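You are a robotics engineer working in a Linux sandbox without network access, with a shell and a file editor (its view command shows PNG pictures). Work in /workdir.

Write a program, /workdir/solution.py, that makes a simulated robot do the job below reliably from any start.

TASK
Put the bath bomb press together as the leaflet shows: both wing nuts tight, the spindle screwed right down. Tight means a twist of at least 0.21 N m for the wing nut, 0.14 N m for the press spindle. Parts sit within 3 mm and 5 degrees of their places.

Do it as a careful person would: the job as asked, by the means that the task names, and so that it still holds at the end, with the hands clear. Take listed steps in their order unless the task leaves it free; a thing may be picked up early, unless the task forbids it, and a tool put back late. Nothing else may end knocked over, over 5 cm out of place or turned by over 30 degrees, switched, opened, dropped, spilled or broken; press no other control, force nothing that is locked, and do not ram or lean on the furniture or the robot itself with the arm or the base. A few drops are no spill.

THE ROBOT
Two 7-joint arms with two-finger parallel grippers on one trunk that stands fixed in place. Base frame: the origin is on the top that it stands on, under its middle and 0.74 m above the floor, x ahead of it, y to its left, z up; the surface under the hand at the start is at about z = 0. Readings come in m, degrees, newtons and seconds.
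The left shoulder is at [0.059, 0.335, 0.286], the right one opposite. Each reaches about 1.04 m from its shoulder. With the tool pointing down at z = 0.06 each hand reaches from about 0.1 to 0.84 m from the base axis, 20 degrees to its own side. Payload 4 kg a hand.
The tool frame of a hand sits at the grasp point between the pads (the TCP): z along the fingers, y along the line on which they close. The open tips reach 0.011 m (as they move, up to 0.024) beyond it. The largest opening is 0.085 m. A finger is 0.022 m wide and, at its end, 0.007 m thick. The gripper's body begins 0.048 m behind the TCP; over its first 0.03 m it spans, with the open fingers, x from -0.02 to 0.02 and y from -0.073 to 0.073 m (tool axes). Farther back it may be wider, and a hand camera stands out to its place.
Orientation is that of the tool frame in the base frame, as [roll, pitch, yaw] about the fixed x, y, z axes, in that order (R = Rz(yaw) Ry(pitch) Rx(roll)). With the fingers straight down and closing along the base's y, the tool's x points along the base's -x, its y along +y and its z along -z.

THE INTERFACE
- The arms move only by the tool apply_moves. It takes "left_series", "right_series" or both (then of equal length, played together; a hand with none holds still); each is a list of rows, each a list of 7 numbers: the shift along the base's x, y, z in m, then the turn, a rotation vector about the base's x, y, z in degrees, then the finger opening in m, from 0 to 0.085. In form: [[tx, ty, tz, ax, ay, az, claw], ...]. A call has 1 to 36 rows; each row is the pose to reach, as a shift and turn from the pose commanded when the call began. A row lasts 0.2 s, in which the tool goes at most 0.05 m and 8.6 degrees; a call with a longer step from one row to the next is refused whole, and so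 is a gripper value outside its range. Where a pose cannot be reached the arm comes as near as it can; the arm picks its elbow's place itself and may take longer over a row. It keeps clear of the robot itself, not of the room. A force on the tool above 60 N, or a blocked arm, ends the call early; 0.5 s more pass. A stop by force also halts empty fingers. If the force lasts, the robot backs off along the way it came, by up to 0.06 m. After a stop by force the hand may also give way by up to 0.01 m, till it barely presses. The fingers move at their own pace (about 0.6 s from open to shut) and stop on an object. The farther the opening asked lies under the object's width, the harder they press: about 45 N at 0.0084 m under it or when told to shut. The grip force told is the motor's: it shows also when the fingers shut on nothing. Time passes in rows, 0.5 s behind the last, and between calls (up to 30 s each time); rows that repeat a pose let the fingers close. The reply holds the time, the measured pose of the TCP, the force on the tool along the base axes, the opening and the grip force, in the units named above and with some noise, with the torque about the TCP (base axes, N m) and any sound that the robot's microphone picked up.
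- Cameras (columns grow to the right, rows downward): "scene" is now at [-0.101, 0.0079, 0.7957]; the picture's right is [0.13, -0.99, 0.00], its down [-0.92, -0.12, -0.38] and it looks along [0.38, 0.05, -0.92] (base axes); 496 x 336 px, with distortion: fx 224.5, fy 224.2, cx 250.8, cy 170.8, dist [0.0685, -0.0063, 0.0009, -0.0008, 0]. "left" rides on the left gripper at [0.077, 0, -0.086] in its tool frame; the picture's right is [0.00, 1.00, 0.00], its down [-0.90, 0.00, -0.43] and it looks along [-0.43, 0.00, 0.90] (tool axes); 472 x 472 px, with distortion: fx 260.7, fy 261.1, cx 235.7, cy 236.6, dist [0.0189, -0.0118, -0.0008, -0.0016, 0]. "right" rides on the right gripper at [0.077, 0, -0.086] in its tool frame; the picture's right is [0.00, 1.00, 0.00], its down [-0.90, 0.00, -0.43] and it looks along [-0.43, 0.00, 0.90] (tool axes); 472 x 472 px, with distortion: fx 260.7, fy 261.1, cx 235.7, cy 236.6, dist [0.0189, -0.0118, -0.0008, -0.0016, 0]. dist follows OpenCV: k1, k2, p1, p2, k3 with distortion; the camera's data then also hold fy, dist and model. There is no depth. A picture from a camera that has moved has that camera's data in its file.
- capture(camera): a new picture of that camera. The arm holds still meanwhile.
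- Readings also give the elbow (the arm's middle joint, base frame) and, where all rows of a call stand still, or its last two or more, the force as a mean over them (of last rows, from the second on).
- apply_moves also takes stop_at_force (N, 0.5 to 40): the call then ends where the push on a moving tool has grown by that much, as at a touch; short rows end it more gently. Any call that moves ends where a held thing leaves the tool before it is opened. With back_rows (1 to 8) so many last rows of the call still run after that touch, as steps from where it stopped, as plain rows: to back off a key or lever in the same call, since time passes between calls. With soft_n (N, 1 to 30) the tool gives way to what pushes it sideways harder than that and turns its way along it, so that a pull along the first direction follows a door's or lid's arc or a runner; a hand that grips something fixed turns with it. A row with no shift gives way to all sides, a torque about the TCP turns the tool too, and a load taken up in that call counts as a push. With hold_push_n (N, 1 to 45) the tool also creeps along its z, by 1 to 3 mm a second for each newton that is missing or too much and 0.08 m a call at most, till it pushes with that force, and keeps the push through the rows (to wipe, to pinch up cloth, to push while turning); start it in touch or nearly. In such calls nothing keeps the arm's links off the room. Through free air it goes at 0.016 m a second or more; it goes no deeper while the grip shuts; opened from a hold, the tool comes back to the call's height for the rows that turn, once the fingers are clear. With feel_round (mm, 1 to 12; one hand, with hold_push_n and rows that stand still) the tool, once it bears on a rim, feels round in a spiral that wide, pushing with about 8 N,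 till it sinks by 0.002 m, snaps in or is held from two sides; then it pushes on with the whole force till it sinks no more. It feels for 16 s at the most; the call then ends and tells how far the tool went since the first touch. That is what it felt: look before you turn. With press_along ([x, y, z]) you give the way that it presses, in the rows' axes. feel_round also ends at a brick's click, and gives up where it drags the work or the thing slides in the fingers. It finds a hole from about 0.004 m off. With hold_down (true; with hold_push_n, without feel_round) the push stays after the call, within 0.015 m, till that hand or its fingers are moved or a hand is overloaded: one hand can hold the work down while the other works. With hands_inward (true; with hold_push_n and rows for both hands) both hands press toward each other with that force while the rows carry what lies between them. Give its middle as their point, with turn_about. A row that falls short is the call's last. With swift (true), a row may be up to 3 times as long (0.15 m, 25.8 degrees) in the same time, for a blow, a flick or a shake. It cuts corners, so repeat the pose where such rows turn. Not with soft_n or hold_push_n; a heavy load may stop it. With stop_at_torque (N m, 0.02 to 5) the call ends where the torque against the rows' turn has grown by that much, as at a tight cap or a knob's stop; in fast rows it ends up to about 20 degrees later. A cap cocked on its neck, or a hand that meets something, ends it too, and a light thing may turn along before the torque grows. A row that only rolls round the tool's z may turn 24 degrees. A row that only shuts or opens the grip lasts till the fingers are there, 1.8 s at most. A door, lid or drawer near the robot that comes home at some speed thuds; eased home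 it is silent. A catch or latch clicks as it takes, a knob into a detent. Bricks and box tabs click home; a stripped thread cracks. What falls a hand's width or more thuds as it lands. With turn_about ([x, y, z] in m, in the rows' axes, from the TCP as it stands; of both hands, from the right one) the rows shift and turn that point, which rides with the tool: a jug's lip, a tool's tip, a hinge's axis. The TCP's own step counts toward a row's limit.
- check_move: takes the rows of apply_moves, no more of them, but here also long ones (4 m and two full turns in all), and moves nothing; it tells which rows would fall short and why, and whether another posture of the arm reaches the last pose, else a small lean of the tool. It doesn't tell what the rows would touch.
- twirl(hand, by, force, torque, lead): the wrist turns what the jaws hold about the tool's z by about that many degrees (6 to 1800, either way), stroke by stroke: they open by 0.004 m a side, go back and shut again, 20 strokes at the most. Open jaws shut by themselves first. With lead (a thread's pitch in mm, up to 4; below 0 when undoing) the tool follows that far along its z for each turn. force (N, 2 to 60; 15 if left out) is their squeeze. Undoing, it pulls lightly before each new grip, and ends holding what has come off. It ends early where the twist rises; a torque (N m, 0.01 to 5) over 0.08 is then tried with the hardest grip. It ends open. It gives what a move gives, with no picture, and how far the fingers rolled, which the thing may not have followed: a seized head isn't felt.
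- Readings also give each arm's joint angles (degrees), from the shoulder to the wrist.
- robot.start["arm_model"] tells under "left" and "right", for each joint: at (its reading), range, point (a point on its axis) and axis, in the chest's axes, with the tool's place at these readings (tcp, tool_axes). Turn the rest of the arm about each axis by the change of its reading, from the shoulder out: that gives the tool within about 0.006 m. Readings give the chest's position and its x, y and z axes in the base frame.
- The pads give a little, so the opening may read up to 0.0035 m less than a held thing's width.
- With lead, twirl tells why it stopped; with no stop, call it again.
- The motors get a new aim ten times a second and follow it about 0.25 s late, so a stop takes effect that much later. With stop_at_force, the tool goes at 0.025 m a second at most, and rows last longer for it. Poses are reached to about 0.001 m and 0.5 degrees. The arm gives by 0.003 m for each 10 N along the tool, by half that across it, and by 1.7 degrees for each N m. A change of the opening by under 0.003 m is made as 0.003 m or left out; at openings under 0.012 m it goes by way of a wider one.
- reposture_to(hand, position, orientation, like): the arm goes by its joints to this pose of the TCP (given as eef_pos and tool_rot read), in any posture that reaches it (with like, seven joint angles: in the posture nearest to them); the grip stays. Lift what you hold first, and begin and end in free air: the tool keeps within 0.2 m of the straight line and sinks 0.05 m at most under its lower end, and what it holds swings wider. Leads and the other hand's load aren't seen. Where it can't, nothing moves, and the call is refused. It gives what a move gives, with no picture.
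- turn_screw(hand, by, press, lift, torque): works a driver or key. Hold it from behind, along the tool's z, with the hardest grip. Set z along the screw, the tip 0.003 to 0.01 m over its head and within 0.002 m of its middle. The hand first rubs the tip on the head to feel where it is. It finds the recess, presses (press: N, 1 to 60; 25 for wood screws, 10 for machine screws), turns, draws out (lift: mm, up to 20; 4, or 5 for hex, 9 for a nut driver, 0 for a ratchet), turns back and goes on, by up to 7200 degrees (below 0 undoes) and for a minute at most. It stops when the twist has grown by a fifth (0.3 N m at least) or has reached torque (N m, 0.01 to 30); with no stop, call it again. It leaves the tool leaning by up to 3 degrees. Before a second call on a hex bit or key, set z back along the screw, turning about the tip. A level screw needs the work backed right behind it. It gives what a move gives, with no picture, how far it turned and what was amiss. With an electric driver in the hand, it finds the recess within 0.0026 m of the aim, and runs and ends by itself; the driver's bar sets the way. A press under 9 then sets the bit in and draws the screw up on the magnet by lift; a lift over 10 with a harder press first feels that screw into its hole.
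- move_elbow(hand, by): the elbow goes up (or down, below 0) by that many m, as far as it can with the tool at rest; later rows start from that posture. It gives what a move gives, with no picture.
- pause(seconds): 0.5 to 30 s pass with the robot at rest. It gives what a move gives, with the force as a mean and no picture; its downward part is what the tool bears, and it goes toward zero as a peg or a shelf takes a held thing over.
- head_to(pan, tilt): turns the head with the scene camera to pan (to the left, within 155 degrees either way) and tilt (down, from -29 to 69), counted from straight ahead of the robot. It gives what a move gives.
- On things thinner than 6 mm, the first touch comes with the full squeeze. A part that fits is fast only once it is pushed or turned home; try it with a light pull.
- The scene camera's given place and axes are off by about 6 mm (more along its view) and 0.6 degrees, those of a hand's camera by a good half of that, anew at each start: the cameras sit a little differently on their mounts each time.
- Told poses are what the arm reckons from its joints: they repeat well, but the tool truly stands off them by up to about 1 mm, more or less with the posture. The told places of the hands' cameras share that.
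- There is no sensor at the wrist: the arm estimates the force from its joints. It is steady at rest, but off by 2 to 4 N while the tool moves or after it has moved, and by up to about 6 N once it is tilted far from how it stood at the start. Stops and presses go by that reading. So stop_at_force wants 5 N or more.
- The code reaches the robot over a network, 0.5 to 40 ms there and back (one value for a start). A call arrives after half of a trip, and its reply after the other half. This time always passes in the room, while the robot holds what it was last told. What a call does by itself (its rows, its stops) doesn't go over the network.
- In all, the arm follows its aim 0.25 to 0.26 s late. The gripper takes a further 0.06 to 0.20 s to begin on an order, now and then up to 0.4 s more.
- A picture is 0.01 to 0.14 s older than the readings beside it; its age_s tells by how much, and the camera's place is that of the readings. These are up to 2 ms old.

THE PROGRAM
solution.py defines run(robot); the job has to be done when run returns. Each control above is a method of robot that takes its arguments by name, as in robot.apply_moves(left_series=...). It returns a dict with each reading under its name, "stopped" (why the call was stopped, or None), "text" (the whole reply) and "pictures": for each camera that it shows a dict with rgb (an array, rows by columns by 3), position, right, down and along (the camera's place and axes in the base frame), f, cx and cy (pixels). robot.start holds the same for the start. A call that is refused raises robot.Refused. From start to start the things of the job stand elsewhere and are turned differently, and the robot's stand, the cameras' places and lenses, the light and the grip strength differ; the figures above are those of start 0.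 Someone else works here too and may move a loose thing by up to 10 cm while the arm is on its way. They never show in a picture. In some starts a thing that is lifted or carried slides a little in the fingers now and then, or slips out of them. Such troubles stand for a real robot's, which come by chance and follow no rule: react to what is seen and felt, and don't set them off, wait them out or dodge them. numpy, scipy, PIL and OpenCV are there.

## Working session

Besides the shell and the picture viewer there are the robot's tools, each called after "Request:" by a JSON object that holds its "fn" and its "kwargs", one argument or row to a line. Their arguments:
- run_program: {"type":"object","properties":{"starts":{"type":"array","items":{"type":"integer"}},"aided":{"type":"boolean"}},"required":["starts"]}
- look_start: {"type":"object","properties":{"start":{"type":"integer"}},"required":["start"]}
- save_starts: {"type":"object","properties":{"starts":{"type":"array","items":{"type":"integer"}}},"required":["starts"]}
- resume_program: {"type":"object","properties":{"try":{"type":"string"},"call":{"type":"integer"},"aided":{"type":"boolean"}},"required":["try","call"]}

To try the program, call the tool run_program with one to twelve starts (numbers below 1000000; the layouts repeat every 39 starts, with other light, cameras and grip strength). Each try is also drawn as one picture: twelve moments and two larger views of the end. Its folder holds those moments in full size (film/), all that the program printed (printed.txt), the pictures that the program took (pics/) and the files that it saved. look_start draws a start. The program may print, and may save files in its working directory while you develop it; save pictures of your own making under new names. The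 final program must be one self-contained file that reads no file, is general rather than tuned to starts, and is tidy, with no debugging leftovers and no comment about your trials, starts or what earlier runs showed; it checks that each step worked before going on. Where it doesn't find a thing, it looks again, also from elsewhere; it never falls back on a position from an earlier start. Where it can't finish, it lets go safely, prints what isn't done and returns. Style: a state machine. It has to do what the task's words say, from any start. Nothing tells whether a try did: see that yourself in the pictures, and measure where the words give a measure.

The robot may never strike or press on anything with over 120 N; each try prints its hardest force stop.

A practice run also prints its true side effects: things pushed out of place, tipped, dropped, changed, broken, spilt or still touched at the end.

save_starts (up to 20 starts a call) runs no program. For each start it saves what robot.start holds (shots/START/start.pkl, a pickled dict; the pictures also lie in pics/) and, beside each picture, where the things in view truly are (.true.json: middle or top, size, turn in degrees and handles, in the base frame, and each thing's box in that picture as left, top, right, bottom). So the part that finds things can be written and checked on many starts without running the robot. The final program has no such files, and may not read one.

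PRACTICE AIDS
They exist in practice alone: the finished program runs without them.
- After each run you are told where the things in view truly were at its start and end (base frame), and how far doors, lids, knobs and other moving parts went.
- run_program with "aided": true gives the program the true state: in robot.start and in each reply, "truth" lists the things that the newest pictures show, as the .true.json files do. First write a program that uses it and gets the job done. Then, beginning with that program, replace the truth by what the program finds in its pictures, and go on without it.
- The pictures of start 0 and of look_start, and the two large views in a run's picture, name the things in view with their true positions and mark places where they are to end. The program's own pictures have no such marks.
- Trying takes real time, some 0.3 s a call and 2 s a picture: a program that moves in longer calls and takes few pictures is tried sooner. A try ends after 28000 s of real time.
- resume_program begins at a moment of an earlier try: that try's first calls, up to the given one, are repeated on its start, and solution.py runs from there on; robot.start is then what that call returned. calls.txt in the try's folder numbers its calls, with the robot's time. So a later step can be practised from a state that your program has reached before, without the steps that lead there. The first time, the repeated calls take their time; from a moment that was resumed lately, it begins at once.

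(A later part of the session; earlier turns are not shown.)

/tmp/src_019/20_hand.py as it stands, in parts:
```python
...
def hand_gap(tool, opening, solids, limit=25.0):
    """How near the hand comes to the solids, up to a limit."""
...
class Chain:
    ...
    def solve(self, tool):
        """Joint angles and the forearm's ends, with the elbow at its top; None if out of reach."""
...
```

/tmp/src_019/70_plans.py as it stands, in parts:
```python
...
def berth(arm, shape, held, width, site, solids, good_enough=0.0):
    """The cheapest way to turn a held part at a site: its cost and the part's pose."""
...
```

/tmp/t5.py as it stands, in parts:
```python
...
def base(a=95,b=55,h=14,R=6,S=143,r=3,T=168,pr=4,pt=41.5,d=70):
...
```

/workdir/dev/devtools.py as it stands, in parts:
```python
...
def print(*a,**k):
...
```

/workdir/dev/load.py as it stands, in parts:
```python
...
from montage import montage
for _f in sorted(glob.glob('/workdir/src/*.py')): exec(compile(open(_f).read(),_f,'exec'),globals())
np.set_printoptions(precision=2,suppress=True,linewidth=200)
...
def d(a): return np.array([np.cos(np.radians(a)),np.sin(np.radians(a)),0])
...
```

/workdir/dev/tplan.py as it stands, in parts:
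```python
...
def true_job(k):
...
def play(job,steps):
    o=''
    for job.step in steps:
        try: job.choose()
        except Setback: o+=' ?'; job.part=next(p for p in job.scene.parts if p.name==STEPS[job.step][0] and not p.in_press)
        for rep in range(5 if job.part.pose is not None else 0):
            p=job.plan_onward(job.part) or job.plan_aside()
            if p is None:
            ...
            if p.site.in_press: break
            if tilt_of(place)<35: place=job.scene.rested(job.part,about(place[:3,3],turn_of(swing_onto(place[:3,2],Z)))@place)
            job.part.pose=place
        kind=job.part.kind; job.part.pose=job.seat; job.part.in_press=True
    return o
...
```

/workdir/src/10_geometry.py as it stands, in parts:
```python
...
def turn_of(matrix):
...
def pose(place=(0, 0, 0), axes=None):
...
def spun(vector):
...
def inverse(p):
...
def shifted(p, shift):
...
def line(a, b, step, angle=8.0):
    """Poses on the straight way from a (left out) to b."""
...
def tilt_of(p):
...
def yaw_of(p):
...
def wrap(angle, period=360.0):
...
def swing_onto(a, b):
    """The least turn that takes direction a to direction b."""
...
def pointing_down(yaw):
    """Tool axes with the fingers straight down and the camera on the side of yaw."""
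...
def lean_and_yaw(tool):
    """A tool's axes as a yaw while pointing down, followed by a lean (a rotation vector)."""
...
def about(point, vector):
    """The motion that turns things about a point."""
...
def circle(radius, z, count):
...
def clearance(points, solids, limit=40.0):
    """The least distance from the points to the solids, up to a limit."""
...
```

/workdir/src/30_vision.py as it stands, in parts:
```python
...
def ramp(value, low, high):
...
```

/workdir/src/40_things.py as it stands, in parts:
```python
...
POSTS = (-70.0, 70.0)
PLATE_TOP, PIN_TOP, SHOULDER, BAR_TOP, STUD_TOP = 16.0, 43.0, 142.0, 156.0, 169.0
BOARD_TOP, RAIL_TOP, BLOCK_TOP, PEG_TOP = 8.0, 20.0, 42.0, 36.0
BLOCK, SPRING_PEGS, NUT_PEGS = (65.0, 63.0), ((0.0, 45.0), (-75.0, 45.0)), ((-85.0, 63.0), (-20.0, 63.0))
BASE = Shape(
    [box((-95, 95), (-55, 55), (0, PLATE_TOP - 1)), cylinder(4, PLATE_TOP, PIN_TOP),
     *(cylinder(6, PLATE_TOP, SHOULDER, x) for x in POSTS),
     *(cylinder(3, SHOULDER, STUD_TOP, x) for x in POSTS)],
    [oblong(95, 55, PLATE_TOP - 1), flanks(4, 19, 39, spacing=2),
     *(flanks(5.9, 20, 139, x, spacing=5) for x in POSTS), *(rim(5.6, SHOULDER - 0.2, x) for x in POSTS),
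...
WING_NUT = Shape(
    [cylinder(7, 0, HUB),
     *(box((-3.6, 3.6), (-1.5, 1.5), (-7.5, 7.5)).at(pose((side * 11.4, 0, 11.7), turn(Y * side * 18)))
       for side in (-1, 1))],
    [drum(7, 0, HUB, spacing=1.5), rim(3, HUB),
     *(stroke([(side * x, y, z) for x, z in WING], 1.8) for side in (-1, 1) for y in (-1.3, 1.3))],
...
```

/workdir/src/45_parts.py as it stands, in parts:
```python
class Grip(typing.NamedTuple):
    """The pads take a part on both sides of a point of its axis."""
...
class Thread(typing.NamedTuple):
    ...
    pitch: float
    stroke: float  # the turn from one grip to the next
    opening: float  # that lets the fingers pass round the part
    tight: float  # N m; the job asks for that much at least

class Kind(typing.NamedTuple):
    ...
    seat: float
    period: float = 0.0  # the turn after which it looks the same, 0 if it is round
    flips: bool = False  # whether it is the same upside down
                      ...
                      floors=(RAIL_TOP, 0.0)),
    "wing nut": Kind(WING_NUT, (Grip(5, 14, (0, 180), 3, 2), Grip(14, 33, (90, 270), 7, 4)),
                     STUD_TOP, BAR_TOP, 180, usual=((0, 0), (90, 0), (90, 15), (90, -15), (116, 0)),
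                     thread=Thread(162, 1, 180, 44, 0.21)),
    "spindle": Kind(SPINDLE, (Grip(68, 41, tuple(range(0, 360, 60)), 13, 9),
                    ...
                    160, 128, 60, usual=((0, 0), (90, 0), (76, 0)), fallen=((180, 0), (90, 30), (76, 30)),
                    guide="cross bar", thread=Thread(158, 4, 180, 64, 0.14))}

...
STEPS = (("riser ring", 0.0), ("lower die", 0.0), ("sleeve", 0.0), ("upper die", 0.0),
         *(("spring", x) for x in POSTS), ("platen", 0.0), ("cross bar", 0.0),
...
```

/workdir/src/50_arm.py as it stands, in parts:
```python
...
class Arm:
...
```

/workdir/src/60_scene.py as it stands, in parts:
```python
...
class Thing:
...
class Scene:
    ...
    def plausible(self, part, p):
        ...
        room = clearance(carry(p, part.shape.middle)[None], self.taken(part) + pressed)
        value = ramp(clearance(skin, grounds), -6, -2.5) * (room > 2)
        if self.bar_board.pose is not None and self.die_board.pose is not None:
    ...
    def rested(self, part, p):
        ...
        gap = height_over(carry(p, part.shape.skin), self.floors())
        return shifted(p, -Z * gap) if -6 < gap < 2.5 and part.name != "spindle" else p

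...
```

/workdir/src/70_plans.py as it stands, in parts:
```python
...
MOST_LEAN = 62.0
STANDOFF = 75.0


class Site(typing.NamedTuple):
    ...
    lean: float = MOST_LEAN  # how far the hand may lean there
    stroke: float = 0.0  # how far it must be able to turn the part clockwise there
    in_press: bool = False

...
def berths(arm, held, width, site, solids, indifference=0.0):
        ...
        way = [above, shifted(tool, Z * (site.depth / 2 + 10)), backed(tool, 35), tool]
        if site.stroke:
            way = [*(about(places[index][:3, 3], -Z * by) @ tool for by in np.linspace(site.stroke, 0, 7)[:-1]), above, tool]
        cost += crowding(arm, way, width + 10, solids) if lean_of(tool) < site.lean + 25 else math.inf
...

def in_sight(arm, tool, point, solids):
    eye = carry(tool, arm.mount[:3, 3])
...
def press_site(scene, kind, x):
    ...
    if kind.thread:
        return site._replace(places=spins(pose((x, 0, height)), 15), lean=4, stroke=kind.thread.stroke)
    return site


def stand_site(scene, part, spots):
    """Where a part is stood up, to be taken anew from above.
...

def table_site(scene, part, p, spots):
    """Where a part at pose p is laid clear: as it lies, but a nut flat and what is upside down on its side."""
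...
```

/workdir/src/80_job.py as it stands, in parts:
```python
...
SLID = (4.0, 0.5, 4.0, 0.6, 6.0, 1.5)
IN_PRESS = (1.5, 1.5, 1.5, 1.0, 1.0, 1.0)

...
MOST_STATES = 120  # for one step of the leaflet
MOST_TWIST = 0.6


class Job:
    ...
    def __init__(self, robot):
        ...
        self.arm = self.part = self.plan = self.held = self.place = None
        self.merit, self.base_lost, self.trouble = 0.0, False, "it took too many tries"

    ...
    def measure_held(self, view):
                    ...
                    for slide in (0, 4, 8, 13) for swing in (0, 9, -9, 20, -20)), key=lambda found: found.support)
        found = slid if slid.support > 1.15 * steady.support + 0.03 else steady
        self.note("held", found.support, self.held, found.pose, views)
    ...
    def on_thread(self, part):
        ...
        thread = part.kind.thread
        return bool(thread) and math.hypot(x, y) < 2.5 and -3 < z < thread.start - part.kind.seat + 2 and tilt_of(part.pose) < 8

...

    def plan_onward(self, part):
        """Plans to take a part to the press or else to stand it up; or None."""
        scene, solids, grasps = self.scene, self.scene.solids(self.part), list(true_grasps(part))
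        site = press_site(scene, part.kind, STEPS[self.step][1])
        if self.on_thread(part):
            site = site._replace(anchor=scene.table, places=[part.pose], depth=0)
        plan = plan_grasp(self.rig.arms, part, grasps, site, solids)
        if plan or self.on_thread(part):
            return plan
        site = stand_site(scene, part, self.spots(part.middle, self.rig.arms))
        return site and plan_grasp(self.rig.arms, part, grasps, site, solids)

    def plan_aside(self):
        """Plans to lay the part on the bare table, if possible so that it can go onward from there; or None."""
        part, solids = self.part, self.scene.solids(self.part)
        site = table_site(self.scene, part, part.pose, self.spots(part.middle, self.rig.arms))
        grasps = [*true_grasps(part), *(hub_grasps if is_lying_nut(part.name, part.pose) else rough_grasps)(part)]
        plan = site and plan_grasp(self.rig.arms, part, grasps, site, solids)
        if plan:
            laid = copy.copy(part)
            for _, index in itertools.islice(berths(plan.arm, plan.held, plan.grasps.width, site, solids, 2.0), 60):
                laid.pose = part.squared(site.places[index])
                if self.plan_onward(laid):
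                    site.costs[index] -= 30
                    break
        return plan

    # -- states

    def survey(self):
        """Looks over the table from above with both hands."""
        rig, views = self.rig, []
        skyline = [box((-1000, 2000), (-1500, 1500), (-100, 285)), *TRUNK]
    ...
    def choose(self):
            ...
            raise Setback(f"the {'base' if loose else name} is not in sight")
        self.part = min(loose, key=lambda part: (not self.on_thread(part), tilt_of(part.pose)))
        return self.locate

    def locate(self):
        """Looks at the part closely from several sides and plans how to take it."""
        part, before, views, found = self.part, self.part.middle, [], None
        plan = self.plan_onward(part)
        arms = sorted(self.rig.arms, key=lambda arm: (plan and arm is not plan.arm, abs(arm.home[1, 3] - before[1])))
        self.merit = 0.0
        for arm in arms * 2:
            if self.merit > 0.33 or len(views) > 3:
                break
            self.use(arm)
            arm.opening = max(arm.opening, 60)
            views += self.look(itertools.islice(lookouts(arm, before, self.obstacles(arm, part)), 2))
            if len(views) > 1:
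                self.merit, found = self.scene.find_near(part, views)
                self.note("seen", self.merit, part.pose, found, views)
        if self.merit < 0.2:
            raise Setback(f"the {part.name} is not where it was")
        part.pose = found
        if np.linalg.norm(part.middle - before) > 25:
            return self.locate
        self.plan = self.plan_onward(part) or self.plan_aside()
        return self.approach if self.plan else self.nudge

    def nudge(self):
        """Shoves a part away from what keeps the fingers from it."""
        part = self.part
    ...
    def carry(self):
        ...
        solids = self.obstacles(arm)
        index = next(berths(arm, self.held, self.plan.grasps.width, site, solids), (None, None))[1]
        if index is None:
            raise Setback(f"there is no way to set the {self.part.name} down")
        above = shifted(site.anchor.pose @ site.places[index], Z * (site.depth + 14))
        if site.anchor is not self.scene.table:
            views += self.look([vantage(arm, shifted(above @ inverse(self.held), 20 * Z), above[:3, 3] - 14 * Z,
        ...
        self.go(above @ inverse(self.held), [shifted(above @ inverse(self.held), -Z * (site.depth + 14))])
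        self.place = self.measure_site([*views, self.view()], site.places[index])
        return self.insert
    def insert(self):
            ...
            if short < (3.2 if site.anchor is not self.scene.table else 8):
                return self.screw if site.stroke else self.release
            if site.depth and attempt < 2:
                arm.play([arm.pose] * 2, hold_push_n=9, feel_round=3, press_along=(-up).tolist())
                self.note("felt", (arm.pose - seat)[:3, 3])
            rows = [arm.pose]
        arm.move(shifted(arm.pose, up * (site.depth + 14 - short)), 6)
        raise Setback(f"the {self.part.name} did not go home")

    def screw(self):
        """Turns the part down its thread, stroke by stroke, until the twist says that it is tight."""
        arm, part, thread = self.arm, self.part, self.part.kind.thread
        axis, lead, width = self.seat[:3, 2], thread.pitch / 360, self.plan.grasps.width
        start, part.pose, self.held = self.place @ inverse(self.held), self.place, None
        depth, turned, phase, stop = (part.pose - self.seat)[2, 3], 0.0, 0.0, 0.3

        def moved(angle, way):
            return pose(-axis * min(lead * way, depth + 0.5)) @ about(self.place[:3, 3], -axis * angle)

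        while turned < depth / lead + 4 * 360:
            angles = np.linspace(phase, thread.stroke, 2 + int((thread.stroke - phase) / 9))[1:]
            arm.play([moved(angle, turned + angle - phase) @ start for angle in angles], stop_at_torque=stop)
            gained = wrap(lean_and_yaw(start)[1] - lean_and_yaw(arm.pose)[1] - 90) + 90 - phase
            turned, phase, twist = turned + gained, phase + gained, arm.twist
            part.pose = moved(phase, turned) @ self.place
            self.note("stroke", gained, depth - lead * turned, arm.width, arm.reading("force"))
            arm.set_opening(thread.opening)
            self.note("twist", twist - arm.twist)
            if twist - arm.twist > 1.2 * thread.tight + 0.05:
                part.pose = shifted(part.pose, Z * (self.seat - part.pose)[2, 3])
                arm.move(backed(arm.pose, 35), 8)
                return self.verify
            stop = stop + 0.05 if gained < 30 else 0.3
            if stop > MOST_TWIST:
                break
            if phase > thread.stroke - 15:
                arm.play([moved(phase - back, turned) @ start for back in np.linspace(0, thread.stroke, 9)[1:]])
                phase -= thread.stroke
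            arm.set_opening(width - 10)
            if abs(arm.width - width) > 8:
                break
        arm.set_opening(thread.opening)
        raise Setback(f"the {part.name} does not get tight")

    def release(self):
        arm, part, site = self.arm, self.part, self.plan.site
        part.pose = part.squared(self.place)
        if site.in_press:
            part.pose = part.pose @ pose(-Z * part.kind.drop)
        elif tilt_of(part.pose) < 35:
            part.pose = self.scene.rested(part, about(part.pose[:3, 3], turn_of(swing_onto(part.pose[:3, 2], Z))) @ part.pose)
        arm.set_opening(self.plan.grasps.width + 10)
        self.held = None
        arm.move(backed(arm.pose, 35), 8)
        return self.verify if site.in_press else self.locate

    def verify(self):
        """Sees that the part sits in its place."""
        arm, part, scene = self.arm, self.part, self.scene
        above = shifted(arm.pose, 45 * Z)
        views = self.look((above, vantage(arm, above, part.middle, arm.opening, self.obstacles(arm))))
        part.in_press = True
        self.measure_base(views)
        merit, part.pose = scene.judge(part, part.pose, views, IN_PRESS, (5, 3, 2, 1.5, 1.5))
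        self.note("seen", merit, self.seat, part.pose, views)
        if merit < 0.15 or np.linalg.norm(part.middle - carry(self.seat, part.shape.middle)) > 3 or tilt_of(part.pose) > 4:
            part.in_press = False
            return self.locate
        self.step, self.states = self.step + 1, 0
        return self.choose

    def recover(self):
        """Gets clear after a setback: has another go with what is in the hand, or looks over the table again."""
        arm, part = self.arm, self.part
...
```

```bash
cd /workdir && python3 - <<'E'
def sub(path,old,new):
    s=open(path).read(); assert s.count(old)==1,(path,old[:50],s.count(old)); open(path,'w').write(s.replace(old,new))
def between(path,a,b,new):
    s=open(path).read(); i=s.index(a); j=s.index(b,i); open(path,'w').write(s[:i]+new+s[j:])
J='src/80_job.py'
between(J,'    def screw(self):','    def release(self):','''    def screw(self):
        """Turns the part down its thread, stroke by stroke, until the twist says that it is tight."""
        arm, part, thread = self.arm, self.part, self.part.kind.thread
        axis, lead, width = self.seat[:3, 2], thread.pitch / 360, self.plan.grasps.width
        start, part.pose, self.held = self.place @ inverse(self.held), self.place, None
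        depth, turned = (part.pose - self.seat)[2, 3], 0.0

        def moved(angle, way):
            return pose(-axis * min(lead * way, depth + 0.5)) @ about(self.place[:3, 3], -axis * angle)

        def phase():
            return wrap(lean_and_yaw(start)[1] - lean_and_yaw(arm.pose)[1] - 90) + 90

        for _ in range(round(depth / lead / STROKE) + 16):
            begun = phase()
            pace = 8.0 if depth - lead * (turned + STROKE) > 1 else 5.0
            angles = np.linspace(begun, STROKE, 2 + int((STROKE - begun) / pace))[1:]
            if arm.play([moved(angle, turned + angle - begun) @ start for angle in angles], stop_at_torque=0.3):
                arm.play([arm.pose @ spun(Z * heave) for heave in (3, 6, 6, 6)])
            turned, twist = turned + phase() - begun, arm.twist
            part.pose = moved(phase(), turned) @ self.place
            self.note("stroke", phase() - begun, depth - lead * turned, arm.width, arm.reading("force"))
            arm.set_opening(thread.opening)
            self.note("twist", twist - arm.twist)
            if twist - arm.twist > thread.tight + TWIST_ERROR:
                part.pose = shifted(part.pose, Z * (self.seat - part.pose)[2, 3])
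                arm.move(backed(arm.pose, 35), 8)
                return self.verify
            if phase() > STROKE - 15:
                back = [arm.pose @ spun(-Z * angle) for angle in np.linspace(0, STROKE, 10)[1:]]
                arm.play(back + line(back[-1], moved(phase() - STROKE, turned) @ start, 5))
            arm.set_opening(width - 10)
            if abs(arm.width - width) > 8:
                break
        self.trouble = f"the {part.name} does not get tight"
        arm.set_opening(thread.opening)
        arm.move(backed(arm.pose, 35), 8)
        return self.locate

''')
sub(J,'MOST_TWIST = 0.6\n','TWIST_ERROR = 0.13  # N m by which the arm may misjudge a twist\n')
between(J,'        arm, part, scene = self.arm, self.part, self.scene\n        above = shifted(arm.pose, 45 * Z)','        self.step, self.states =','''        arm, part, scene = self.arm, self.part, self.scene
        views = self.look(itertools.islice(lookouts(arm, part.middle, self.obstacles(arm, part)), 2))
        part.in_press = True
        self.measure_base(views)
        guesses = [part.pose]
        if part.kind.thread:
            guesses += [part.pose @ spun(Z * slip) for slip in range(15, part.kind.period, 15)]
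        elif part.kind.drop:
            guesses += [shifted(part.pose, beside) for beside in circle(17, 0, 12)]
        merit, part.pose = scene.best(part, guesses, views, IN_PRESS, CLOSE[1:])
        self.note("seen", merit, self.seat, part.pose, views)
        if merit < 0.2 or np.linalg.norm(part.middle - carry(self.seat, part.shape.middle)) > 3 or tilt_of(part.pose) > 4:
            part.in_press, self.trouble = False, f"the {part.name} does not sit in its place"
            return self.locate
''')
sub(J,"IN_PRESS = (1.5, 1.5, 1.5, 1.0, 1.0, 1.0)","IN_PRESS = (1.5, 1.5, 1.5, 1.0, 1.0, 3.0)")
between(J,'        scene, solids, grasps = self.scene, self.scene.solids(self.part), list(true_grasps(part))','        site = stand_site(','''        scene, solids, grasps = self.scene, self.scene.solids(self.part), list(true_grasps(part))
        if self.on_thread(part):
            return plan_grasp(self.rig.arms, part, grasps, thread_site(part), solids)
        plan = plan_grasp(self.rig.arms, part, grasps, press_site(scene, part.kind, STEPS[self.step][1]), solids)
        if plan:
            return plan
''')
sub(J,"math.hypot(x, y) < 2.5 and -3 < z < thread.start - part.kind.seat + 2 and tilt_of(part.pose) < 8","math.hypot(x, y) < 3 and -5 < z < thread.start - part.kind.seat + 1 and tilt_of(part.pose) < 8")
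sub(J,'''        if self.on_thread(part):
            self.place = part.pose
            return self.screw
''','''        if plan.site.anchor is part:
            self.place = part.pose @ self.berth(part)
            return self.screw
''')
sub(J,'''        index = next(berths(arm, self.held, self.plan.grasps.width, site, solids), (None, None))[1]
        if index is None:
            raise Setback(f"there is no way to set the {self.part.name} down")
        above = shifted(site.anchor.pose @ site.places[index], Z * (site.depth + 14))
''','''        place = self.berth()
        above = shifted(site.anchor.pose @ place, Z * (site.depth + 14))
''')
sub(J,"self.view()], site.places[index])","self.view()], place)")
sub(J,'''    def plan_onward(self, part):''','''    def berth(self, without=None):
        """The best place of the planned site for the part as it lies in the hand."""
        site = self.plan.site
        for _, index in berths(self.arm, self.held, self.plan.grasps.width, site, self.obstacles(self.arm, without)):
            return site.places[index]
        raise Setback(f"there is no way to set the {self.part.name} down")

    def plan_onward(self, part):''')
sub(J,"        self.plan = self.plan_onward(part) or self.plan_aside()\n        return self.approach if self.plan else self.nudge",
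"""        self.plan = self.plan_onward(part)
        if self.plan is None and self.on_thread(part):
            raise Setback(f"there is no way to turn the {part.name}")
        self.plan = self.plan or self.plan_aside()
        return self.approach if self.plan else self.nudge""")
sub(J,"found = slid if slid.support > 1.15 * steady.support + 0.03 else steady","found = slid if slid.support > (1.1 if self.misses else 1.35) * steady.support + 0.03 else steady")
sub(J,'''                self.note("felt", (arm.pose - seat)[:3, 3])
''','''                self.note("felt", (arm.pose - seat)[:3, 3])
                if np.linalg.norm((arm.pose - seat)[:2, 3]) > 6:
                    break
''')
sub(J,"arm.move(shifted(arm.pose, up * (site.depth + 14 - short)), 6)","arm.move(shifted(arm.pose, up * (site.depth + 14 - (arm.pose - seat)[2, 3])), 6)")
P='src/70_plans.py'
sub(P,"lean=4, stroke=kind.thread.stroke)\n    return site\n",'''lean=4, screwed=True)
    return site


def thread_site(part):
    """For a part that is on its thread already: where the strokes may begin, its present turn lying within them."""
    return Site(part, [spun(Z * spin) for spin in range(0, STROKE - 15, 15)], lean=8, screwed=True, in_press=True)
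''')
sub(P,"    stroke: float = 0.0  # how far it must be able to turn the part clockwise there\n","    screwed: bool = False  # whether the hand has to turn the part there\n")
sub(P,"        if site.stroke:\n            way = [*(about(places[index][:3, 3], -Z * by) @ tool for by in np.linspace(site.stroke, 0, 7)[:-1]), above, tool]",
"        if site.screwed:\n            way = [*(about(places[index][:3, 3], -Z * by) @ tool for by in range(STROKE + 10, 0, -30)), above, tool]")
sub(P,"STANDOFF = 75.0\n","STANDOFF = 75.0\nSTROKE = 180  # how far a screw is turned from one grip to the next\n")
sub(J,"return self.screw if site.stroke else self.release","return self.screw if site.screwed else self.release")
K='src/45_parts.py'
sub(K,"    stroke: float  # the turn from one grip to the next\n","")
sub(K,"Thread(162, 1, 180, 44, 0.21)","Thread(162, 1, 44, 0.21)")
sub(K,"Thread(158, 4, 180, 64, 0.14)","Thread(158, 4, 64, 0.14)")
sub(K,"(Grip(5, 14, (0, 180), 3, 2), Grip(14, 33, (90, 270), 7, 4)),\n                     STUD_TOP","(Grip(5, 14, (0, 180), 3, 2),), STUD_TOP")
sub(K,"period: float = 0.0","period: int = 0")
S='src/60_scene.py'
sub(S,"ramp(clearance(skin, grounds), -6, -2.5)","ramp(clearance(skin, grounds), -9, -4)")
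sub(S,"if -6 < gap < 2.5 and","if -9 < gap < 2.5 and")
E
grep -n "wing nut\": Kind" -A3 src/45_parts.py; grep -n "def height_over" -A8 src/10_geometry.py
```

```text
54:    "wing nut": Kind(WING_NUT, (Grip(5, 14, (0, 180), 3, 2),), STUD_TOP, BAR_TOP, 180, usual=((0, 0), (90, 0), (90, 15), (90, -15), (116, 0)),
55-                     thread=Thread(162, 1, 44, 0.21)),
56-    "spindle": Kind(SPINDLE, (Grip(68, 41, tuple(range(0, 360, 60)), 13, 9),
57-                              Grip(68, 48, tuple(range(30, 360, 60)), 13, 8)),
199:def height_over(points, floors):
200-    """How high the lowest of the points stands over the level boxes under it."""
201-    gaps = [math.inf]
202-    for floor in floors:
203-        local = floor.local(points)
204-        over = (np.abs(local[:, :2]) < floor.half[:2] - 2).all(1) & (local[:, 2] > -floor.half[2] - 2)
205-        gaps.extend(local[over, 2] - floor.half[2])
206-    return min(gaps)
```

```bash
cd /workdir && sed -i 's/if -9 < gap < 2.5 and/if -7 < gap < 2.5 and/' src/60_scene.py && python3 - <<'E'
s=open('src/45_parts.py').read()
s=s.replace("STUD_TOP, BAR_TOP, 180, usual=((0, 0), (90, 0), (90, 15), (90, -15), (116, 0)),\n                     thread=","STUD_TOP, BAR_TOP, 180,\n                     usual=((0, 0), (90, 0), (90, 15), (90, -15), (116, 0)), thread=")
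open('src/45_parts.py','w').write(s)
E
cat > /tmp/l10.py <<'E'
exec(open('/workdir/dev/tplan.py').read().split("if __name__")[0])
for k in range(39):
    job=true_job(k); b=job.scene.base.pose
    if b is None: print(k,'no base'); continue
    o=f'{k} base {b[:2,3].round()} yaw {wrap(yaw_of(b),180):.0f} leaflet {job.scene.leaflet.middle[:2].round() if job.scene.leaflet.pose is not None else None}'
    for x in (-70,0,70):
        q=carry(b,X*x); o+=' '+str([int(np.linalg.norm((q-a.chain.shoulder)[:2])) for a in job.rig.arms])
    if b[0,3]<200 or k==10: print(o)
E
python3 /tmp/l10.py; python3 dev/tplan.py 10
```

```text
1 base [186.  32.] yaw 11 leaflet [519.  18.] [316, 353] [323, 383] [344, 422]
8 base [198.  30.] yaw -26 leaflet [578.  27.] [386, 385] [330, 385] [279, 398]
10 base [151. 160.] yaw -88 leaflet [525. 174.] [133, 566] [192, 498] [257, 430]
13 base [193. 157.] yaw -24 leaflet [566. 255.] [160, 520] [218, 504] [281, 499]
10:  rise:l19/w58/37>30tab rise:l2/w58/0>0tab rise:l2/w58/0>0tab rise:l2/w58/0>0tab rise:l2/w58/0>0tab ? spri:l15/w20/23>23 wing:l3/w14/0>0bas wing:r3/w14/0>0bas wing:r3/w14/0>0bas wing:r3/w14/0>0bas wing:r3/w14/0>0bas wing:r24/w33/0>78bas spin:l6/w55/0>0tab spin:l23/w48/15>60bar 12s
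```

```bash
cd /workdir && cat > /tmp/l10.py <<'E'
exec(open('/workdir/dev/tplan.py').read().split("if __name__")[0])
job=true_job(10); sc=job.scene
print([(t.name[:5],t.middle[:2].round().tolist()) for t in [sc.bar_board,sc.die_board,*sc.parts] if t.pose is not None])
print(job.rig.arms[0].chain.limits.tolist())
for x,z in ((-70,175),(0,25),(70,175)):
  for arm in job.rig.arms:
    o=[]
    for yaw in range(0,360,30):
        t=pose(carry(sc.base.pose,[x,0,z]),pointing_down(yaw)); s=arm.chain.solve(t)
        o.append('X' if s is None else f"{arm.chain.slack(s[0]):.0f}/{clearance(np.linspace(s[1],s[2],8),sc.solids(),99):.0f}/{hand_gap(t,30,TRUNK):.0f}")
    print(x,arm.side,' '.join(o),s and s[0].round())
E
python3 /tmp/l10.py
```

```text
[('bar b', [216.0, -113.0]), ('die b', [277.0, 438.0]), ('riser', [167.0, 335.0]), ('sleev', [307.0, 339.0]), ('upper', [226.0, 461.0]), ('sprin', [322.0, 433.0]), ('sprin', [331.0, 507.0]), ('plate', [160.0, -91.0]), ('cross', [221.0, -114.0]), ('wing ', [315.0, -36.0]), ('wing ', [282.0, -117.0]), ('spind', [296.0, -202.0])]
[[-175.0, 175.0], [-126.0, 126.0], [-175.0, 175.0], [2.0, 145.0], [-175.0, 175.0], [-117.0, 117.0], [-175.0, 175.0]]
-70 left -1/99/25 -1/99/18 -1/99/17 -1/99/-3 -1/99/-14 -1/99/-8 -1/99/6 -1/99/18 -1/99/17 -1/99/25 -1/99/25 -1/99/24 [ 48. -14.   0. 146.  -0.  48. -18.]
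-70 right 47/76/25 49/76/18 49/76/17 49/76/-3 49/76/-14 49/76/-8 38/76/6 23/76/18 8/76/17 2/76/25 17/76/25 32/76/24 [  81.   41.   -0.   71.   -0.   68. -111.]
0 left -12/99/25 -12/99/25 -12/99/25 -12/99/25 -12/99/25 -12/99/25 -12/99/25 -12/99/25 -12/99/25 -12/99/25 -12/99/25 -12/99/25 [ 62.  31.   0. 153.   0.  -4. -32.]
0 right 31/85/25 31/85/25 31/85/25 31/85/25 31/85/25 31/85/25 31/85/25 22/85/25 7/85/25 3/85/25 18/85/25 31/85/25 [  79.   46.   -0.   95.   -0.   39. -109.]
70 left 15/99/25 15/99/25 15/99/25 8/99/25 2/99/25 15/99/25 15/99/25 15/99/25 15/99/25 15/99/25 15/99/25 15/99/25 [ 69.   5.  -0. 130.  -0.  45. -39.]
70 right 44/96/25 44/96/25 44/96/25 44/96/25 44/96/25 44/96/25 36/96/25 21/96/25 6/96/25 4/96/25 19/96/25 34/96/25 [  77.   25.   -0.  101.   -0.   54. -107.]
```

```bash
cd /workdir && cat > /tmp/l10.py <<'E'
exec(open('/workdir/dev/tplan.py').read().split("if __name__")[0])
job=true_job(10); sc=job.scene; job.choose(); part=job.part
for rep in range(2):
    sp=job.spots(part.middle,job.rig.arms); print(part.middle,[s[:2].tolist() for s in sp])
    p=job.plan_aside(); site=p.site; solids=sc.solids(part)
    B=list(berths(p.arm,p.held,p.grasps.width,site,solids,2.0)); print(len(B),sorted({tuple(site.places[i][:2,3].round()) for c,i in B}), site.costs.min())
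    for s in sp:
        laid=copy.copy(part); laid.pose=pose(s); q=job.plan_onward(laid); print(s,q and (q.arm.side,q.site.in_press,q.cost))
    part.pose=site.places[B[0][1]]
E
python3 /tmp/l10.py
```

```text
[167.   335.    12.87] [[360.0, 217.0], [320.0, 137.0], [440.0, 457.0], [280.0, 217.0], [280.0, 137.0], [360.0, 177.0]]
58 [(np.float64(279.0), np.float64(136.0)), (np.float64(279.0), np.float64(137.0)), (np.float64(279.0), np.float64(138.0)), (np.float64(279.0), np.float64(216.0)), (np.float64(279.0), np.float64(217.0)), (np.float64(279.0), np.float64(218.0)), (np.float64(280.0), np.float64(136.0)), (np.float64(280.0), np.float64(138.0)), (np.float64(280.0), np.float64(216.0)), (np.float64(280.0), np.float64(218.0)), (np.float64(281.0), np.float64(136.0)), (np.float64(281.0), np.float64(137.0)), (np.float64(281.0), np.float64(138.0)), (np.float64(281.0), np.float64(216.0)), (np.float64(281.0), np.float64(217.0)), (np.float64(281.0), np.float64(218.0)), (np.float64(319.0), np.float64(136.0)), (np.float64(319.0), np.float64(137.0)), (np.float64(319.0), np.float64(138.0)), (np.float64(320.0), np.float64(136.0)), (np.float64(320.0), np.float64(138.0)), (np.float64(321.0), np.float64(136.0)), (np.float64(321.0), np.float64(137.0)), (np.float64(321.0), np.float64(138.0)), (np.float64(359.0), np.float64(176.0)), (np.float64(359.0), np.float64(177.0)), (np.float64(359.0), np.float64(178.0)), (np.float64(359.0), np.float64(216.0)), (np.float64(359.0), np.float64(217.0)), (np.float64(359.0), np.float64(218.0)), (np.float64(360.0), np.float64(176.0)), (np.float64(360.0), np.float64(178.0)), (np.float64(360.0), np.float64(216.0)), (np.float64(360.0), np.float64(218.0)), (np.float64(361.0), np.float64(176.0)), (np.float64(361.0), np.float64(177.0)), (np.float64(361.0), np.float64(178.0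)), (np.float64(361.0), np.float64(216.0)), (np.float64(361.0), np.float64(217.0)), (np.float64(361.0), np.float64(218.0))] -27.297392526578967
[360. 217.   0.] ('right', True, np.float64(5.016506480729367))
[320. 137.   0.] ('right', True, np.float64(3.8994303212481363))
[440. 457.   0.] ('left', False, np.float64(2.1335104965712453))
[280. 217.   0.] ('right', True, np.float64(4.587976229801139))
[280. 137.   0.] ('right', True, np.float64(3.6710009091685305))
[360. 177.   0.] ('right', True, np.float64(4.585379343922558))
[280.   217.    12.85] [[340.0, 177.0], [280.0, 97.0], [360.0, 97.0], [280.0, 217.0], [280.0, 137.0], [360.0, 177.0]]
66 [(np.float64(279.0), np.float64(96.0)), (np.float64(279.0), np.float64(97.0)), (np.float64(279.0), np.float64(98.0)), (np.float64(279.0), np.float64(136.0)), (np.float64(279.0), np.float64(137.0)), (np.float64(279.0), np.float64(138.0)), (np.float64(279.0), np.float64(216.0)), (np.float64(279.0), np.float64(217.0)), (np.float64(279.0), np.float64(218.0)), (np.float64(280.0), np.float64(96.0)), (np.float64(280.0), np.float64(98.0)), (np.float64(280.0), np.float64(136.0)), (np.float64(280.0), np.float64(138.0)), (np.float64(280.0), np.float64(216.0)), (np.float64(280.0), np.float64(218.0)), (np.float64(281.0), np.float64(96.0)), (np.float64(281.0), np.float64(97.0)), (np.float64(281.0), np.float64(98.0)), (np.float64(281.0), np.float64(136.0)), (np.float64(281.0), np.float64(137.0)), (np.float64(281.0), np.float64(138.0)), (np.float64(281.0), np.float64(216.0)), (np.float64(281.0), np.float64(217.0)), (np.float64(281.0), np.float64(218.0)), (np.float64(339.0), np.float64(176.0)), (np.float64(339.0), np.float64(177.0)), (np.float64(339.0), np.float64(178.0)), (np.float64(340.0), np.float64(176.0)), (np.float64(340.0), np.float64(178.0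)), (np.float64(341.0), np.float64(176.0)), (np.float64(341.0), np.float64(177.0)), (np.float64(341.0), np.float64(178.0)), (np.float64(359.0), np.float64(96.0)), (np.float64(359.0), np.float64(97.0)), (np.float64(359.0), np.float64(98.0)), (np.float64(359.0), np.float64(176.0)), (np.float64(359.0), np.float64(177.0)), (np.float64(359.0), np.float64(178.0)), (np.float64(360.0), np.float64(96.0)), (np.float64(360.0), np.float64(98.0)), (np.float64(360.0), np.float64(176.0)), (np.float64(360.0), np.float64(178.0)), (np.float64(361.0), np.float64(96.0)), (np.float64(361.0), np.float64(97.0)), (np.float64(361.0), np.float64(98.0)), (np.float64(361.0), np.float64(176.0)), (np.float64(361.0), np.float64(177.0)), (np.float64(361.0), np.float64(178.0))] -30.0
[340. 177.   0.] ('right', True, np.float64(4.457924238672824))
[280.  97.   0.] ('right', True, np.float64(3.2224651063567276))
[360.  97.   0.] ('right', True, np.float64(3.7887018087538884))
[280. 217.   0.] ('right', True, np.float64(4.587976229801139))
[280. 137.   0.] ('right', True, np.float64(3.6710009091685305))
[360. 177.   0.] ('right', True, np.float64(4.585379343922558))
```

```bash
cd /workdir && cat > dev/ed.py <<'E'
def sub(path,old,new):
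    s=open(path).read(); assert s.count(old)==1,(path,old[:50],s.count(old)); open(path,'w').write(s.replace(old,new))
def between(path,a,b,new):
    s=open(path).read(); i=s.index(a); j=s.index(b,i) if b else len(s); open(path,'w').write(s[:i]+new+s[j:])
J,P,K,S,A,V,T,G,H=['/workdir/src/'+f+'.py' for f in('80_job','70_plans','45_parts','60_scene','50_arm','30_vision','40_things','10_geometry','20_hand')]
E
python3 - <<'E'
exec(open('/workdir/dev/ed.py').read())
between(P,'def stand_site(',None,'''def stand_site(scene, part):
    """Where a lying spindle or nut is stood up, to be taken anew from above.

    The spindle goes into its block. A nut goes onto the cross bar, where the hand can lie level;
    set down at a slant, it rocks upright.
    """
    if part.name == "wing nut":
        ways = [(set_on(WING_NUT, spot, spun(X * slant)), (slant / 9) ** 2)
                for x in (-37, -30, 30, 37) for spot in spins(pose((x, 0, BAR_TOP)), 15)
                for slant in (0, 12, -12, 24, -24)]
        return Site(scene.base, [place for place, _ in ways], np.array([cost for _, cost in ways]), lean=98)
    if scene.bar_board.pose is None:
        return None
    return Site(scene.bar_board, spins(pose((*BLOCK, BLOCK_TOP - 32)), 20), depth=32)


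def table_site(part, p, spots):
    """Where a part at pose p is laid clear: upright or as it lies; a nut flat, what is upside down on its side."""
    lies = [(pose(axes=p[:3, :3]), 40 if tilt_of(p) > 150 else 8)]
    if is_lying_nut(part.name, p):
        lies = [(lie, 0) for lie in spins(spun(X * 87), 180)]
    elif tilt_of(p) > 150:
        lies += [(lie, 0) for lie in spins(spun(X * 90), 30)]
    elif part.name != "spindle":
        lies.append((pose(), 0))
    ways = [(set_on(part.shape, turned, lie), cost + np.linalg.norm(spot - p[:3, 3]) / 60)
            for spot in spots for turned in spins(pose(spot), 30) for lie, cost in lies]
    return Site(Thing("table", None, pose()), [place for place, _ in ways], np.array([cost for _, cost in ways])) if ways else None
''')
sub(P,'def table_site(part, p, spots):','def table_site(scene, part, p, spots):')
sub(P,'Site(Thing("table", None, pose()), [','Site(scene.table, [')
sub(P,'def in_sight(','''def plan_drag(arms, scene):
    """If the base stands too near the robot for a hand to turn over its posts: an arm and two poses
    between which it draws the base clear by its pin. Otherwise None."""
    base, solids = scene.base.pose, scene.solids(scene.base)
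    posts, skin = carry(base, [(x, 0, BAR_TOP) for x in POSTS]), carry(base, BASE.skin)
    if clearance(posts, TRUNK, 200) > 112:
        return None
    shifts = [shift for length in (15, 25, 33, 40) for shift in circle(length, 0, 24)
              if min(clearance(skin + shift * share, scene.standing(scene.base)) for share in (0.5, 1)) > 2]
    shifts.sort(key=lambda shift: np.linalg.norm(shift) / 20 - clearance(posts + shift, TRUNK, 125))
    for shift, arm, start in itertools.product(shifts[:8], arms, pinches(carry(base, Z * 23), base[:3, 1], 8)):
        end = shifted(start, shift)
        if (crowding(arm, [backed(start, 100), start], 30, solids + scene.base.solids)
                + crowding(arm, [backed(end, 100), end], 30, solids) < math.inf):
            return arm, start, end
    return None


def in_sight(''')
between(J,'        plan = plan_grasp(self.rig.arms, part, grasps, press_site(','    def plan_aside','''        plan = plan_grasp(self.rig.arms, part, grasps, press_site(scene, part.kind, STEPS[self.step][1]), solids)
        if plan or not part.kind.thread or np.linalg.norm(part.pose[:2, 2]) < 0.3:
            return plan
        site = stand_site(scene, part)
        return site and plan_grasp(self.rig.arms, part, grasps, site, solids)

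''')
sub(J,'''        self.part = min(loose, key=lambda part: (not self.on_thread(part), tilt_of(part.pose)))
        return self.locate
''','''        self.part = min(loose, key=lambda part: (not self.on_thread(part), tilt_of(part.pose)))
        return self.locate if self.room_made else self.make_room

    def make_room(self):
        """Draws the base a few cm away from the robot, if it has to."""
        drag = plan_drag(self.rig.arms, self.scene)
        if drag is None:
            self.room_made = True
            return self.locate
        arm, start, end = drag
        self.use(arm)
        arm.opening = 30.0
        self.go(backed(start, 60), [start, end])
        if arm.feel(start, 5, 8) > 3:
            raise Setback("the hand met something on its way to the base")
        self.room_made = True
        arm.set_opening(0)
        arm.feel(end, 4, 25)
        arm.set_opening(30)
        arm.move(backed(arm.pose, 60), 10)
        return self.survey
''')
sub(J,'self.merit, self.base_lost, self.trouble = 0.0, False, "it took too many tries"','self.base_lost = self.room_made = False\n        self.merit, self.trouble = 0.0, "it took too many tries"')
sub(J,'''            part.pose = self.scene.rested(part, about(part.pose[:3, 3], turn_of(swing_onto(part.pose[:3, 2], Z))) @ part.pose)
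''','''            low = carry(part.pose, part.shape.skin)[:, 2].min()
            part.pose = pose((*part.pose[:2, 3], low), swing_onto(part.pose[:3, 2], Z) @ part.pose[:3, :3])
''')
s=open('/workdir/dev/tplan.py').read()
s=s.replace("place=job.scene.rested(job.part,about(place[:3,3],turn_of(swing_onto(place[:3,2],Z)))@place)","place=pose((*place[:2,3],carry(place,job.part.shape.skin)[:,2].min()),swing_onto(place[:3,2],Z)@place[:3,:3])")
s=s.replace("    o=''\n    for job.step in steps:","    o=''; job.room_made=True; d=plan_drag(job.rig.arms,job.scene)\n    if d: sh=(d[2]-d[1])[:3,3]; o+=f' drag {d[0].side} {sh.round()}'; job.scene.base.pose=shifted(job.scene.base.pose,sh)\n    for job.step in steps:")
open('/workdir/dev/tplan.py','w').write(s)
E
seq 0 38 | xargs -P2 -n1 python3 /workdir/dev/tplan.py 2>&1 | sort -n
```

```text
0:  wing:r24/w33/0>78bas wing:r25/w33/0>66bas spin:r28/w48/30>60bar 3s
1:  wing:r25/w33/0>78bas wing:push wing:r24/w33/0>78bas 4s
2:  ? wing:r8/w9/0>3tab wing:r24/w33/0>75bas spin:r24/w48/30>60bar 3s
3:  rise:l11/w58/12>12tab wing:l9/w9/0>9tab wing:l24/w33/0>75bas wing:l4/w34/0>0tab wing:r8/w9/0>3tab wing:r23/w33/0>75bas spin:r26/w48/23>52bar 6s
4:  wing:r28/w33/0>66bas wing:r4/w34/0>0tab wing:l27/w33/0>78bas spin:r25/w48/30>60bar 5s
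5:  rise:r27/w58/22>22tab uppe:l15/w18/15>15 wing:l28/w33/0>66bas spin:r16/w47/0>0tab spin:r28/w48/30>60bar 6s
6:  wing:r10/w9/0>3tab wing:r24/w33/0>75bas wing:l4/w16/0>0tab wing:r9/w9/0>3tab wing:r25/w33/0>63bas spin:r12/w21/0>0tab spin:l27/w48/38>52bar 3s
7:  wing:r27/w33/0>66bas wing:push wing:push wing:l33/w33/0>78bas spin:r10/w21/0>0tab spin:r25/w48/45>45bar 5s
8:  lowe:l12/w48/12>12tab wing:l28/w33/0>78bas spin:r10/w20/0>0tab spin:r25/w48/30>60bar 4s
9:  wing:l26/w33/0>78bas wing:r28/w33/0>66bas wing:l5/w34/0>0tab spin:r25/w48/45>45bar 3s
10:  rise:r20/w59/0>0tab ? spri:l15/w20/23>23 wing:r5/w14/0>0tab wing:r2/w34/0>0tab wing:r2/w34/0>0tab wing:r2/w34/0>0tab wing:r2/w34/0>0tab wing:r24/w33/0>78bas spin:l13/w55/0>0tab spin:r22/w48/30>45bar 26s
11:  uppe:l11/w18/36>23 wing:l2/w14/0>0tab wing:l35/w33/0>66bas wing:l5/w34/0>0tab spin:r25/w48/45>45bar 3s
12:  wing:r9/w9/0>8tab wing:r22/w33/0>75bas wing:r25/w33/0>78bas spin:r10/w21/0>0tab spin:r25/w48/30>60bar 3s
13:  lowe:l12/w48/8>8 spri:l13/w20/15>15 wing:l26/w33/0>78bas wing:r9/w9/0>3tab wing:r24/w33/0>75bas spin:r14/w47/0>0tab spin:r24/w48/45>45bar 3s
14:  slee:l14/w56/15>15 wing:l8/w9/0>3tab wing:r23/w33/0>75bas wing:l31/w33/0>66bas spin:r15/w16/0>0tab spin:r24/w48/38>53bar 4s
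15:  lowe:l12/w48/13>7 wing:r25/w33/0>66bas wing:l5/w34/0>0tab spin:r14/w21/0>0tab spin:r25/w48/45>45bar 3s
16:  spin:r15/w55/0>0tab spin:r25/w48/45>45bar 2s
17:  rise:r10/w58/8>8tab lowe:l12/w48/8>8 wing:r11/w9/0>15tab wing:l23/w33/0>75bas wing:l5/w14/0>0tab wing:r24/w33/0>66bas spin:r10/w21/0>0tab spin:l25/w48/38>52bar 5s
18:  wing:push wing:r18/w33/0>61bas wing:l6/w16/0>0tab wing:r25/w33/0>78bas spin:r22/w48/13>60bar 3s
19:  lowe:r12/w48/8>8 plat:l14/w40/0>0 wing:r13/w9/0>8tab wing:r24/w33/0>75bas wing:r25/w33/0>78bas spin:r16/w17/0>0tab spin:r25/w48/30>60bar 3s
20:  wing:l25/w33/0>78bas wing:r30/w33/0>78bas spin:r10/w20/0>0tab spin:l36/w48/30>60bar 3s
21:  wing:r11/w9/0>10tab wing:r23/w33/0>75bas spin:r25/w48/30>60bar 2s
22:  lowe:l13/w48/12>12tab wing:push wing:l12/w9/0>15tab wing:r23/w33/0>75bas wing:l6/w14/0>0tab wing:r25/w33/0>66bas spin:r30/w48/30>60bar 4s
23:  lowe:r19/w48/8>8 wing:r31/w33/0>66bas spin:r27/w48/23>60bar 2s
24:  wing:r25/w33/0>66bas wing:r30/w33/0>66bas spin:r14/w55/0>0tab spin:r25/w48/30>60bar 4s
25:  wing:r24/w33/0>78bas wing:l10/w9/0>3tab wing:r23/w33/0>75bas spin:r13/w21/0>0tab spin:r21/w48/15>60bar 3s
26:  rise:r12/w58/10>0 uppe:r13/w18/15>15 wing:push wing:r28/w32/0>75bas wing:r35/w33/0>78bas wing:l5/w34/0>0tab spin:r25/w48/15>60bar 4s
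27:  rise:r10/w58/8>8tab ? wing:r23/w33/0>78bas wing:l30/w33/0>66bas wing:l5/w34/0>0tab spin:l26/w48/30>60bar 6s
28:  wing:r24/w33/0>78bas wing:r29/w33/0>78bas 2s
29:  ? ? wing:r23/w33/0>74bas spin:r22/w48/23>52bar 2s
30:  rise:l13/w58/12>12tab wing:r24/w33/0>66bas wing:l9/w9/0>3tab wing:r25/w33/0>75bas wing:l5/w34/0>0tab spin:r11/w20/0>0tab spin:r25/w48/45>45bar 6s
31:  uppe:l13/w18/27>23 wing:l26/w33/0>78bas spin:r23/w48/23>53bar 3s
32:  lowe:l10/w48/6>15tab wing:l23/w33/0>78bas wing:l32/w33/0>78bas spin:r13/w55/0>0tab spin:r23/w48/30>60bar 4s
33:  wing:push wing:r22/w33/0>66bas wing:r12/w9/0>8tab wing:l29/w33/0>75bas spin:r16/w20/12>12tab spin:r21/w48/45>30bar 5s
34:  uppe:l7/w18/27>15 wing:r30/w33/0>66bas wing:l25/w33/0>66bas wing:l6/w34/0>0tab spin:r23/w48/30>60bar 3s
35:  wing:l26/w33/0>66bas wing:l5/w16/0>0tab spin:l15/w55/0>0tab spin:r20/w48/45>30bar 4s
36:  wing:r30/w33/0>66bas wing:r9/w9/0>3tab wing:r24/w33/0>75bas spin:r14/w21/0>0tab spin:l28/w48/15>60bar 4s
37:  lowe:l9/w48/11>15tab wing:r24/w33/0>78bas wing:r24/w33/0>78bas spin:l26/w48/15>60bar 4s
38:  wing:r26/w33/0>78bas wing:r27/w33/0>78bas spin:r10/w21/0>0tab spin:l30/w48/30>60bar 3s
```

```bash
cd /workdir && python3 - <<'E'
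exec(open('/workdir/dev/ed.py').read())
between(J,'    def plan_aside(self):','    # -- states','''    def plan_aside(self):
        """Plans to lay the part on the bare table; or None."""
        part = self.part
        site = table_site(self.scene, part, part.pose, self.spots(part.middle, self.rig.arms))
        grasps = [*true_grasps(part), *(hub_grasps if is_lying_nut(part.name, part.pose) else rough_grasps)(part)]
        return site and plan_grasp(self.rig.arms, part, grasps, site, self.scene.solids(part))

    def plan_ahead(self):
        """Plans the part's next move; a stop on the way is put where the part can go onward from."""
        plan = self.plan_onward(self.part) or self.plan_aside()
        if plan and not plan.site.in_press:
            site, laid = plan.site, copy.copy(self.part)
            places = berths(plan.arm, plan.held, plan.grasps.width, site, self.scene.solids(self.part), 2.0)
            for _, index in itertools.islice(places, 60):
                laid.pose = laid.come_to_rest(site.anchor.pose @ site.places[index])
                if self.plan_onward(laid):
                    return plan._replace(site=site._replace(costs=site.costs - 30 * (np.arange(len(site.places)) == index)))
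        return plan

''')
between(J,'        self.plan = self.plan_onward(part)\n','    def nudge','''        self.plan = self.plan_onward(part) if self.on_thread(part) else self.plan_ahead()
        if self.plan is None and self.on_thread(part):
            raise Setback(f"there is no way to turn the {part.name}")
        return self.approach if self.plan else self.nudge

''')
between(J,'        part.pose = part.squared(self.place)\n','        arm.set_opening(self.plan.grasps.width + 10)\n        self.held = None\n        arm.move(backed(arm.pose, 35), 8)\n        return self.verify if','''        part.pose = part.come_to_rest(self.place @ pose(-Z * part.kind.drop * site.in_press))
''')
sub(S,'''        return p


def best_of''','''        return p

    def come_to_rest(self, p):
        """The part's pose once it is let go at p: from a slant it rocks upright."""
        p = self.squared(p)
        if tilt_of(p) > 35:
            return p
        return pose((*p[:2, 3], carry(p, self.shape.skin)[:, 2].min()), swing_onto(p[:3, 2], Z) @ p[:3, :3])


def best_of''')
s=open('/workdir/dev/tplan.py').read()
s=s.replace("p=job.plan_onward(job.part) or job.plan_aside()","p=job.plan_ahead()")
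i=s.index("            if tilt_of(place)<35"); j=s.index("        kind=job.part.kind")
s=s[:i]+"            job.part.pose=job.part.come_to_rest(place)\n"+s[j:]
open('/workdir/dev/tplan.py','w').write(s)
E
cat > /tmp/l10.py <<'E'
exec(open('/workdir/dev/tplan.py').read().split("if __name__")[0])
job=true_job(10); scene=job.scene; arms=job.rig.arms
base, solids = scene.base.pose, scene.solids(scene.base)
posts, skin = carry(base, [(x, 0, BAR_TOP) for x in POSTS]), carry(base, BASE.skin)
print(clearance(posts, TRUNK, 200), clearance(skin,scene.standing(scene.base)))
shifts = [shift for length in (15, 25, 33, 40) for shift in circle(length, 0, 24)
              if min(clearance(skin + shift * share, scene.standing(scene.base)) for share in (0.5, 1)) > 2]
shifts.sort(key=lambda shift: np.linalg.norm(shift) / 20 - clearance(posts + shift, TRUNK, 125))
print([(s.round(),round(clearance(posts + s, TRUNK, 125))) for s in shifts[:4]])
for start in pinches(carry(base, Z * 23), base[:3, 1], 8):
    print(lean_and_yaw(start)[1],arms[1].slack([start]),arms[1].slack([start],solids),hand_gap(start,30,solids),hand_gap(start,30,scene.base.solids),hand_gap(backed(start,100),30,solids+scene.base.solids))
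E
python3 /tmp/l10.py
```

```text
86.03774563685087 34.48478383274686
[(array([ 28., -28.,   0.]), 125), (array([ 35., -20.,   0.]), 124), (array([ 39., -10.,   0.]), 120), (array([ 23., -23.,   0.]), 119)]
92.0 30.693955252346427 30.693955252346427 25.0 -0.846117967977932 25.0
-88.0 0.7639769839247492 0.7639769839247492 25.0 -0.8461179679779391 25.0
```

```bash
cd /workdir && python3 - <<'E'
exec(open('/workdir/dev/ed.py').read())
between(P,'    for shift, arm, start in itertools.product(shifts[:8]','def in_sight(','''    holds = [tool for across in circle(1, 0, 24)[:12] for tool in pinches(carry(base, Z * 23), across, 8)]
    for shift in shifts[:8]:
        options = [(crowding(arm, [backed(start, 100), start], 30, solids + scene.base.solids)
                    + crowding(arm, [shifted(start, shift)], 30, solids), arm, start) for arm in arms for start in holds]
        cost, arm, start = min(options, key=lambda option: option[0])
        if cost < math.inf:
            return arm, start, shifted(start, shift)
    return None


''')
E
seq 0 38 | xargs -P2 -n1 python3 /workdir/dev/tplan.py 2>&1 | sort -n | grep -E "drag|0>0tab wing|0>0tab spin:.*spin:.*spin|NONE|Err|w34/0>0tab"
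```

```text
1:  drag right [39. 10.  0.] wing:r24/w33/0>78bas wing:push wing:r25/w33/0>78bas 3s
8:  drag right [25.  0.  0.] lowe:l12/w48/12>12tab wing:l27/w33/0>78bas spin:r10/w20/0>0tab spin:r25/w48/30>60bar 6s
10:  drag right [ 28. -28.   0.] rise:r20/w59/0>0tab ? wing:r24/w33/0>78bas spin:l13/w55/0>0tab spin:r22/w48/30>45bar 9s
11:  uppe:l11/w18/36>23 wing:l2/w14/0>0tab wing:l35/w33/0>66bas wing:l5/w34/0>0tab spin:r25/w48/45>45bar 3s
20:  drag right [14.  4.  0.] wing:l26/w33/0>78bas wing:r30/w33/0>78bas spin:r10/w20/0>0tab spin:l36/w48/30>60bar 3s
26:  rise:r12/w58/10>0 uppe:r13/w18/15>15 wing:push wing:r28/w32/0>75bas wing:r35/w33/0>78bas wing:l5/w34/0>0tab spin:r25/w48/15>60bar 6s
36:  drag left [25.  0.  0.] wing:r31/w33/0>66bas wing:r9/w9/0>3tab wing:r23/w33/0>75bas spin:r14/w21/0>0tab spin:l28/w48/15>60bar 5s
```

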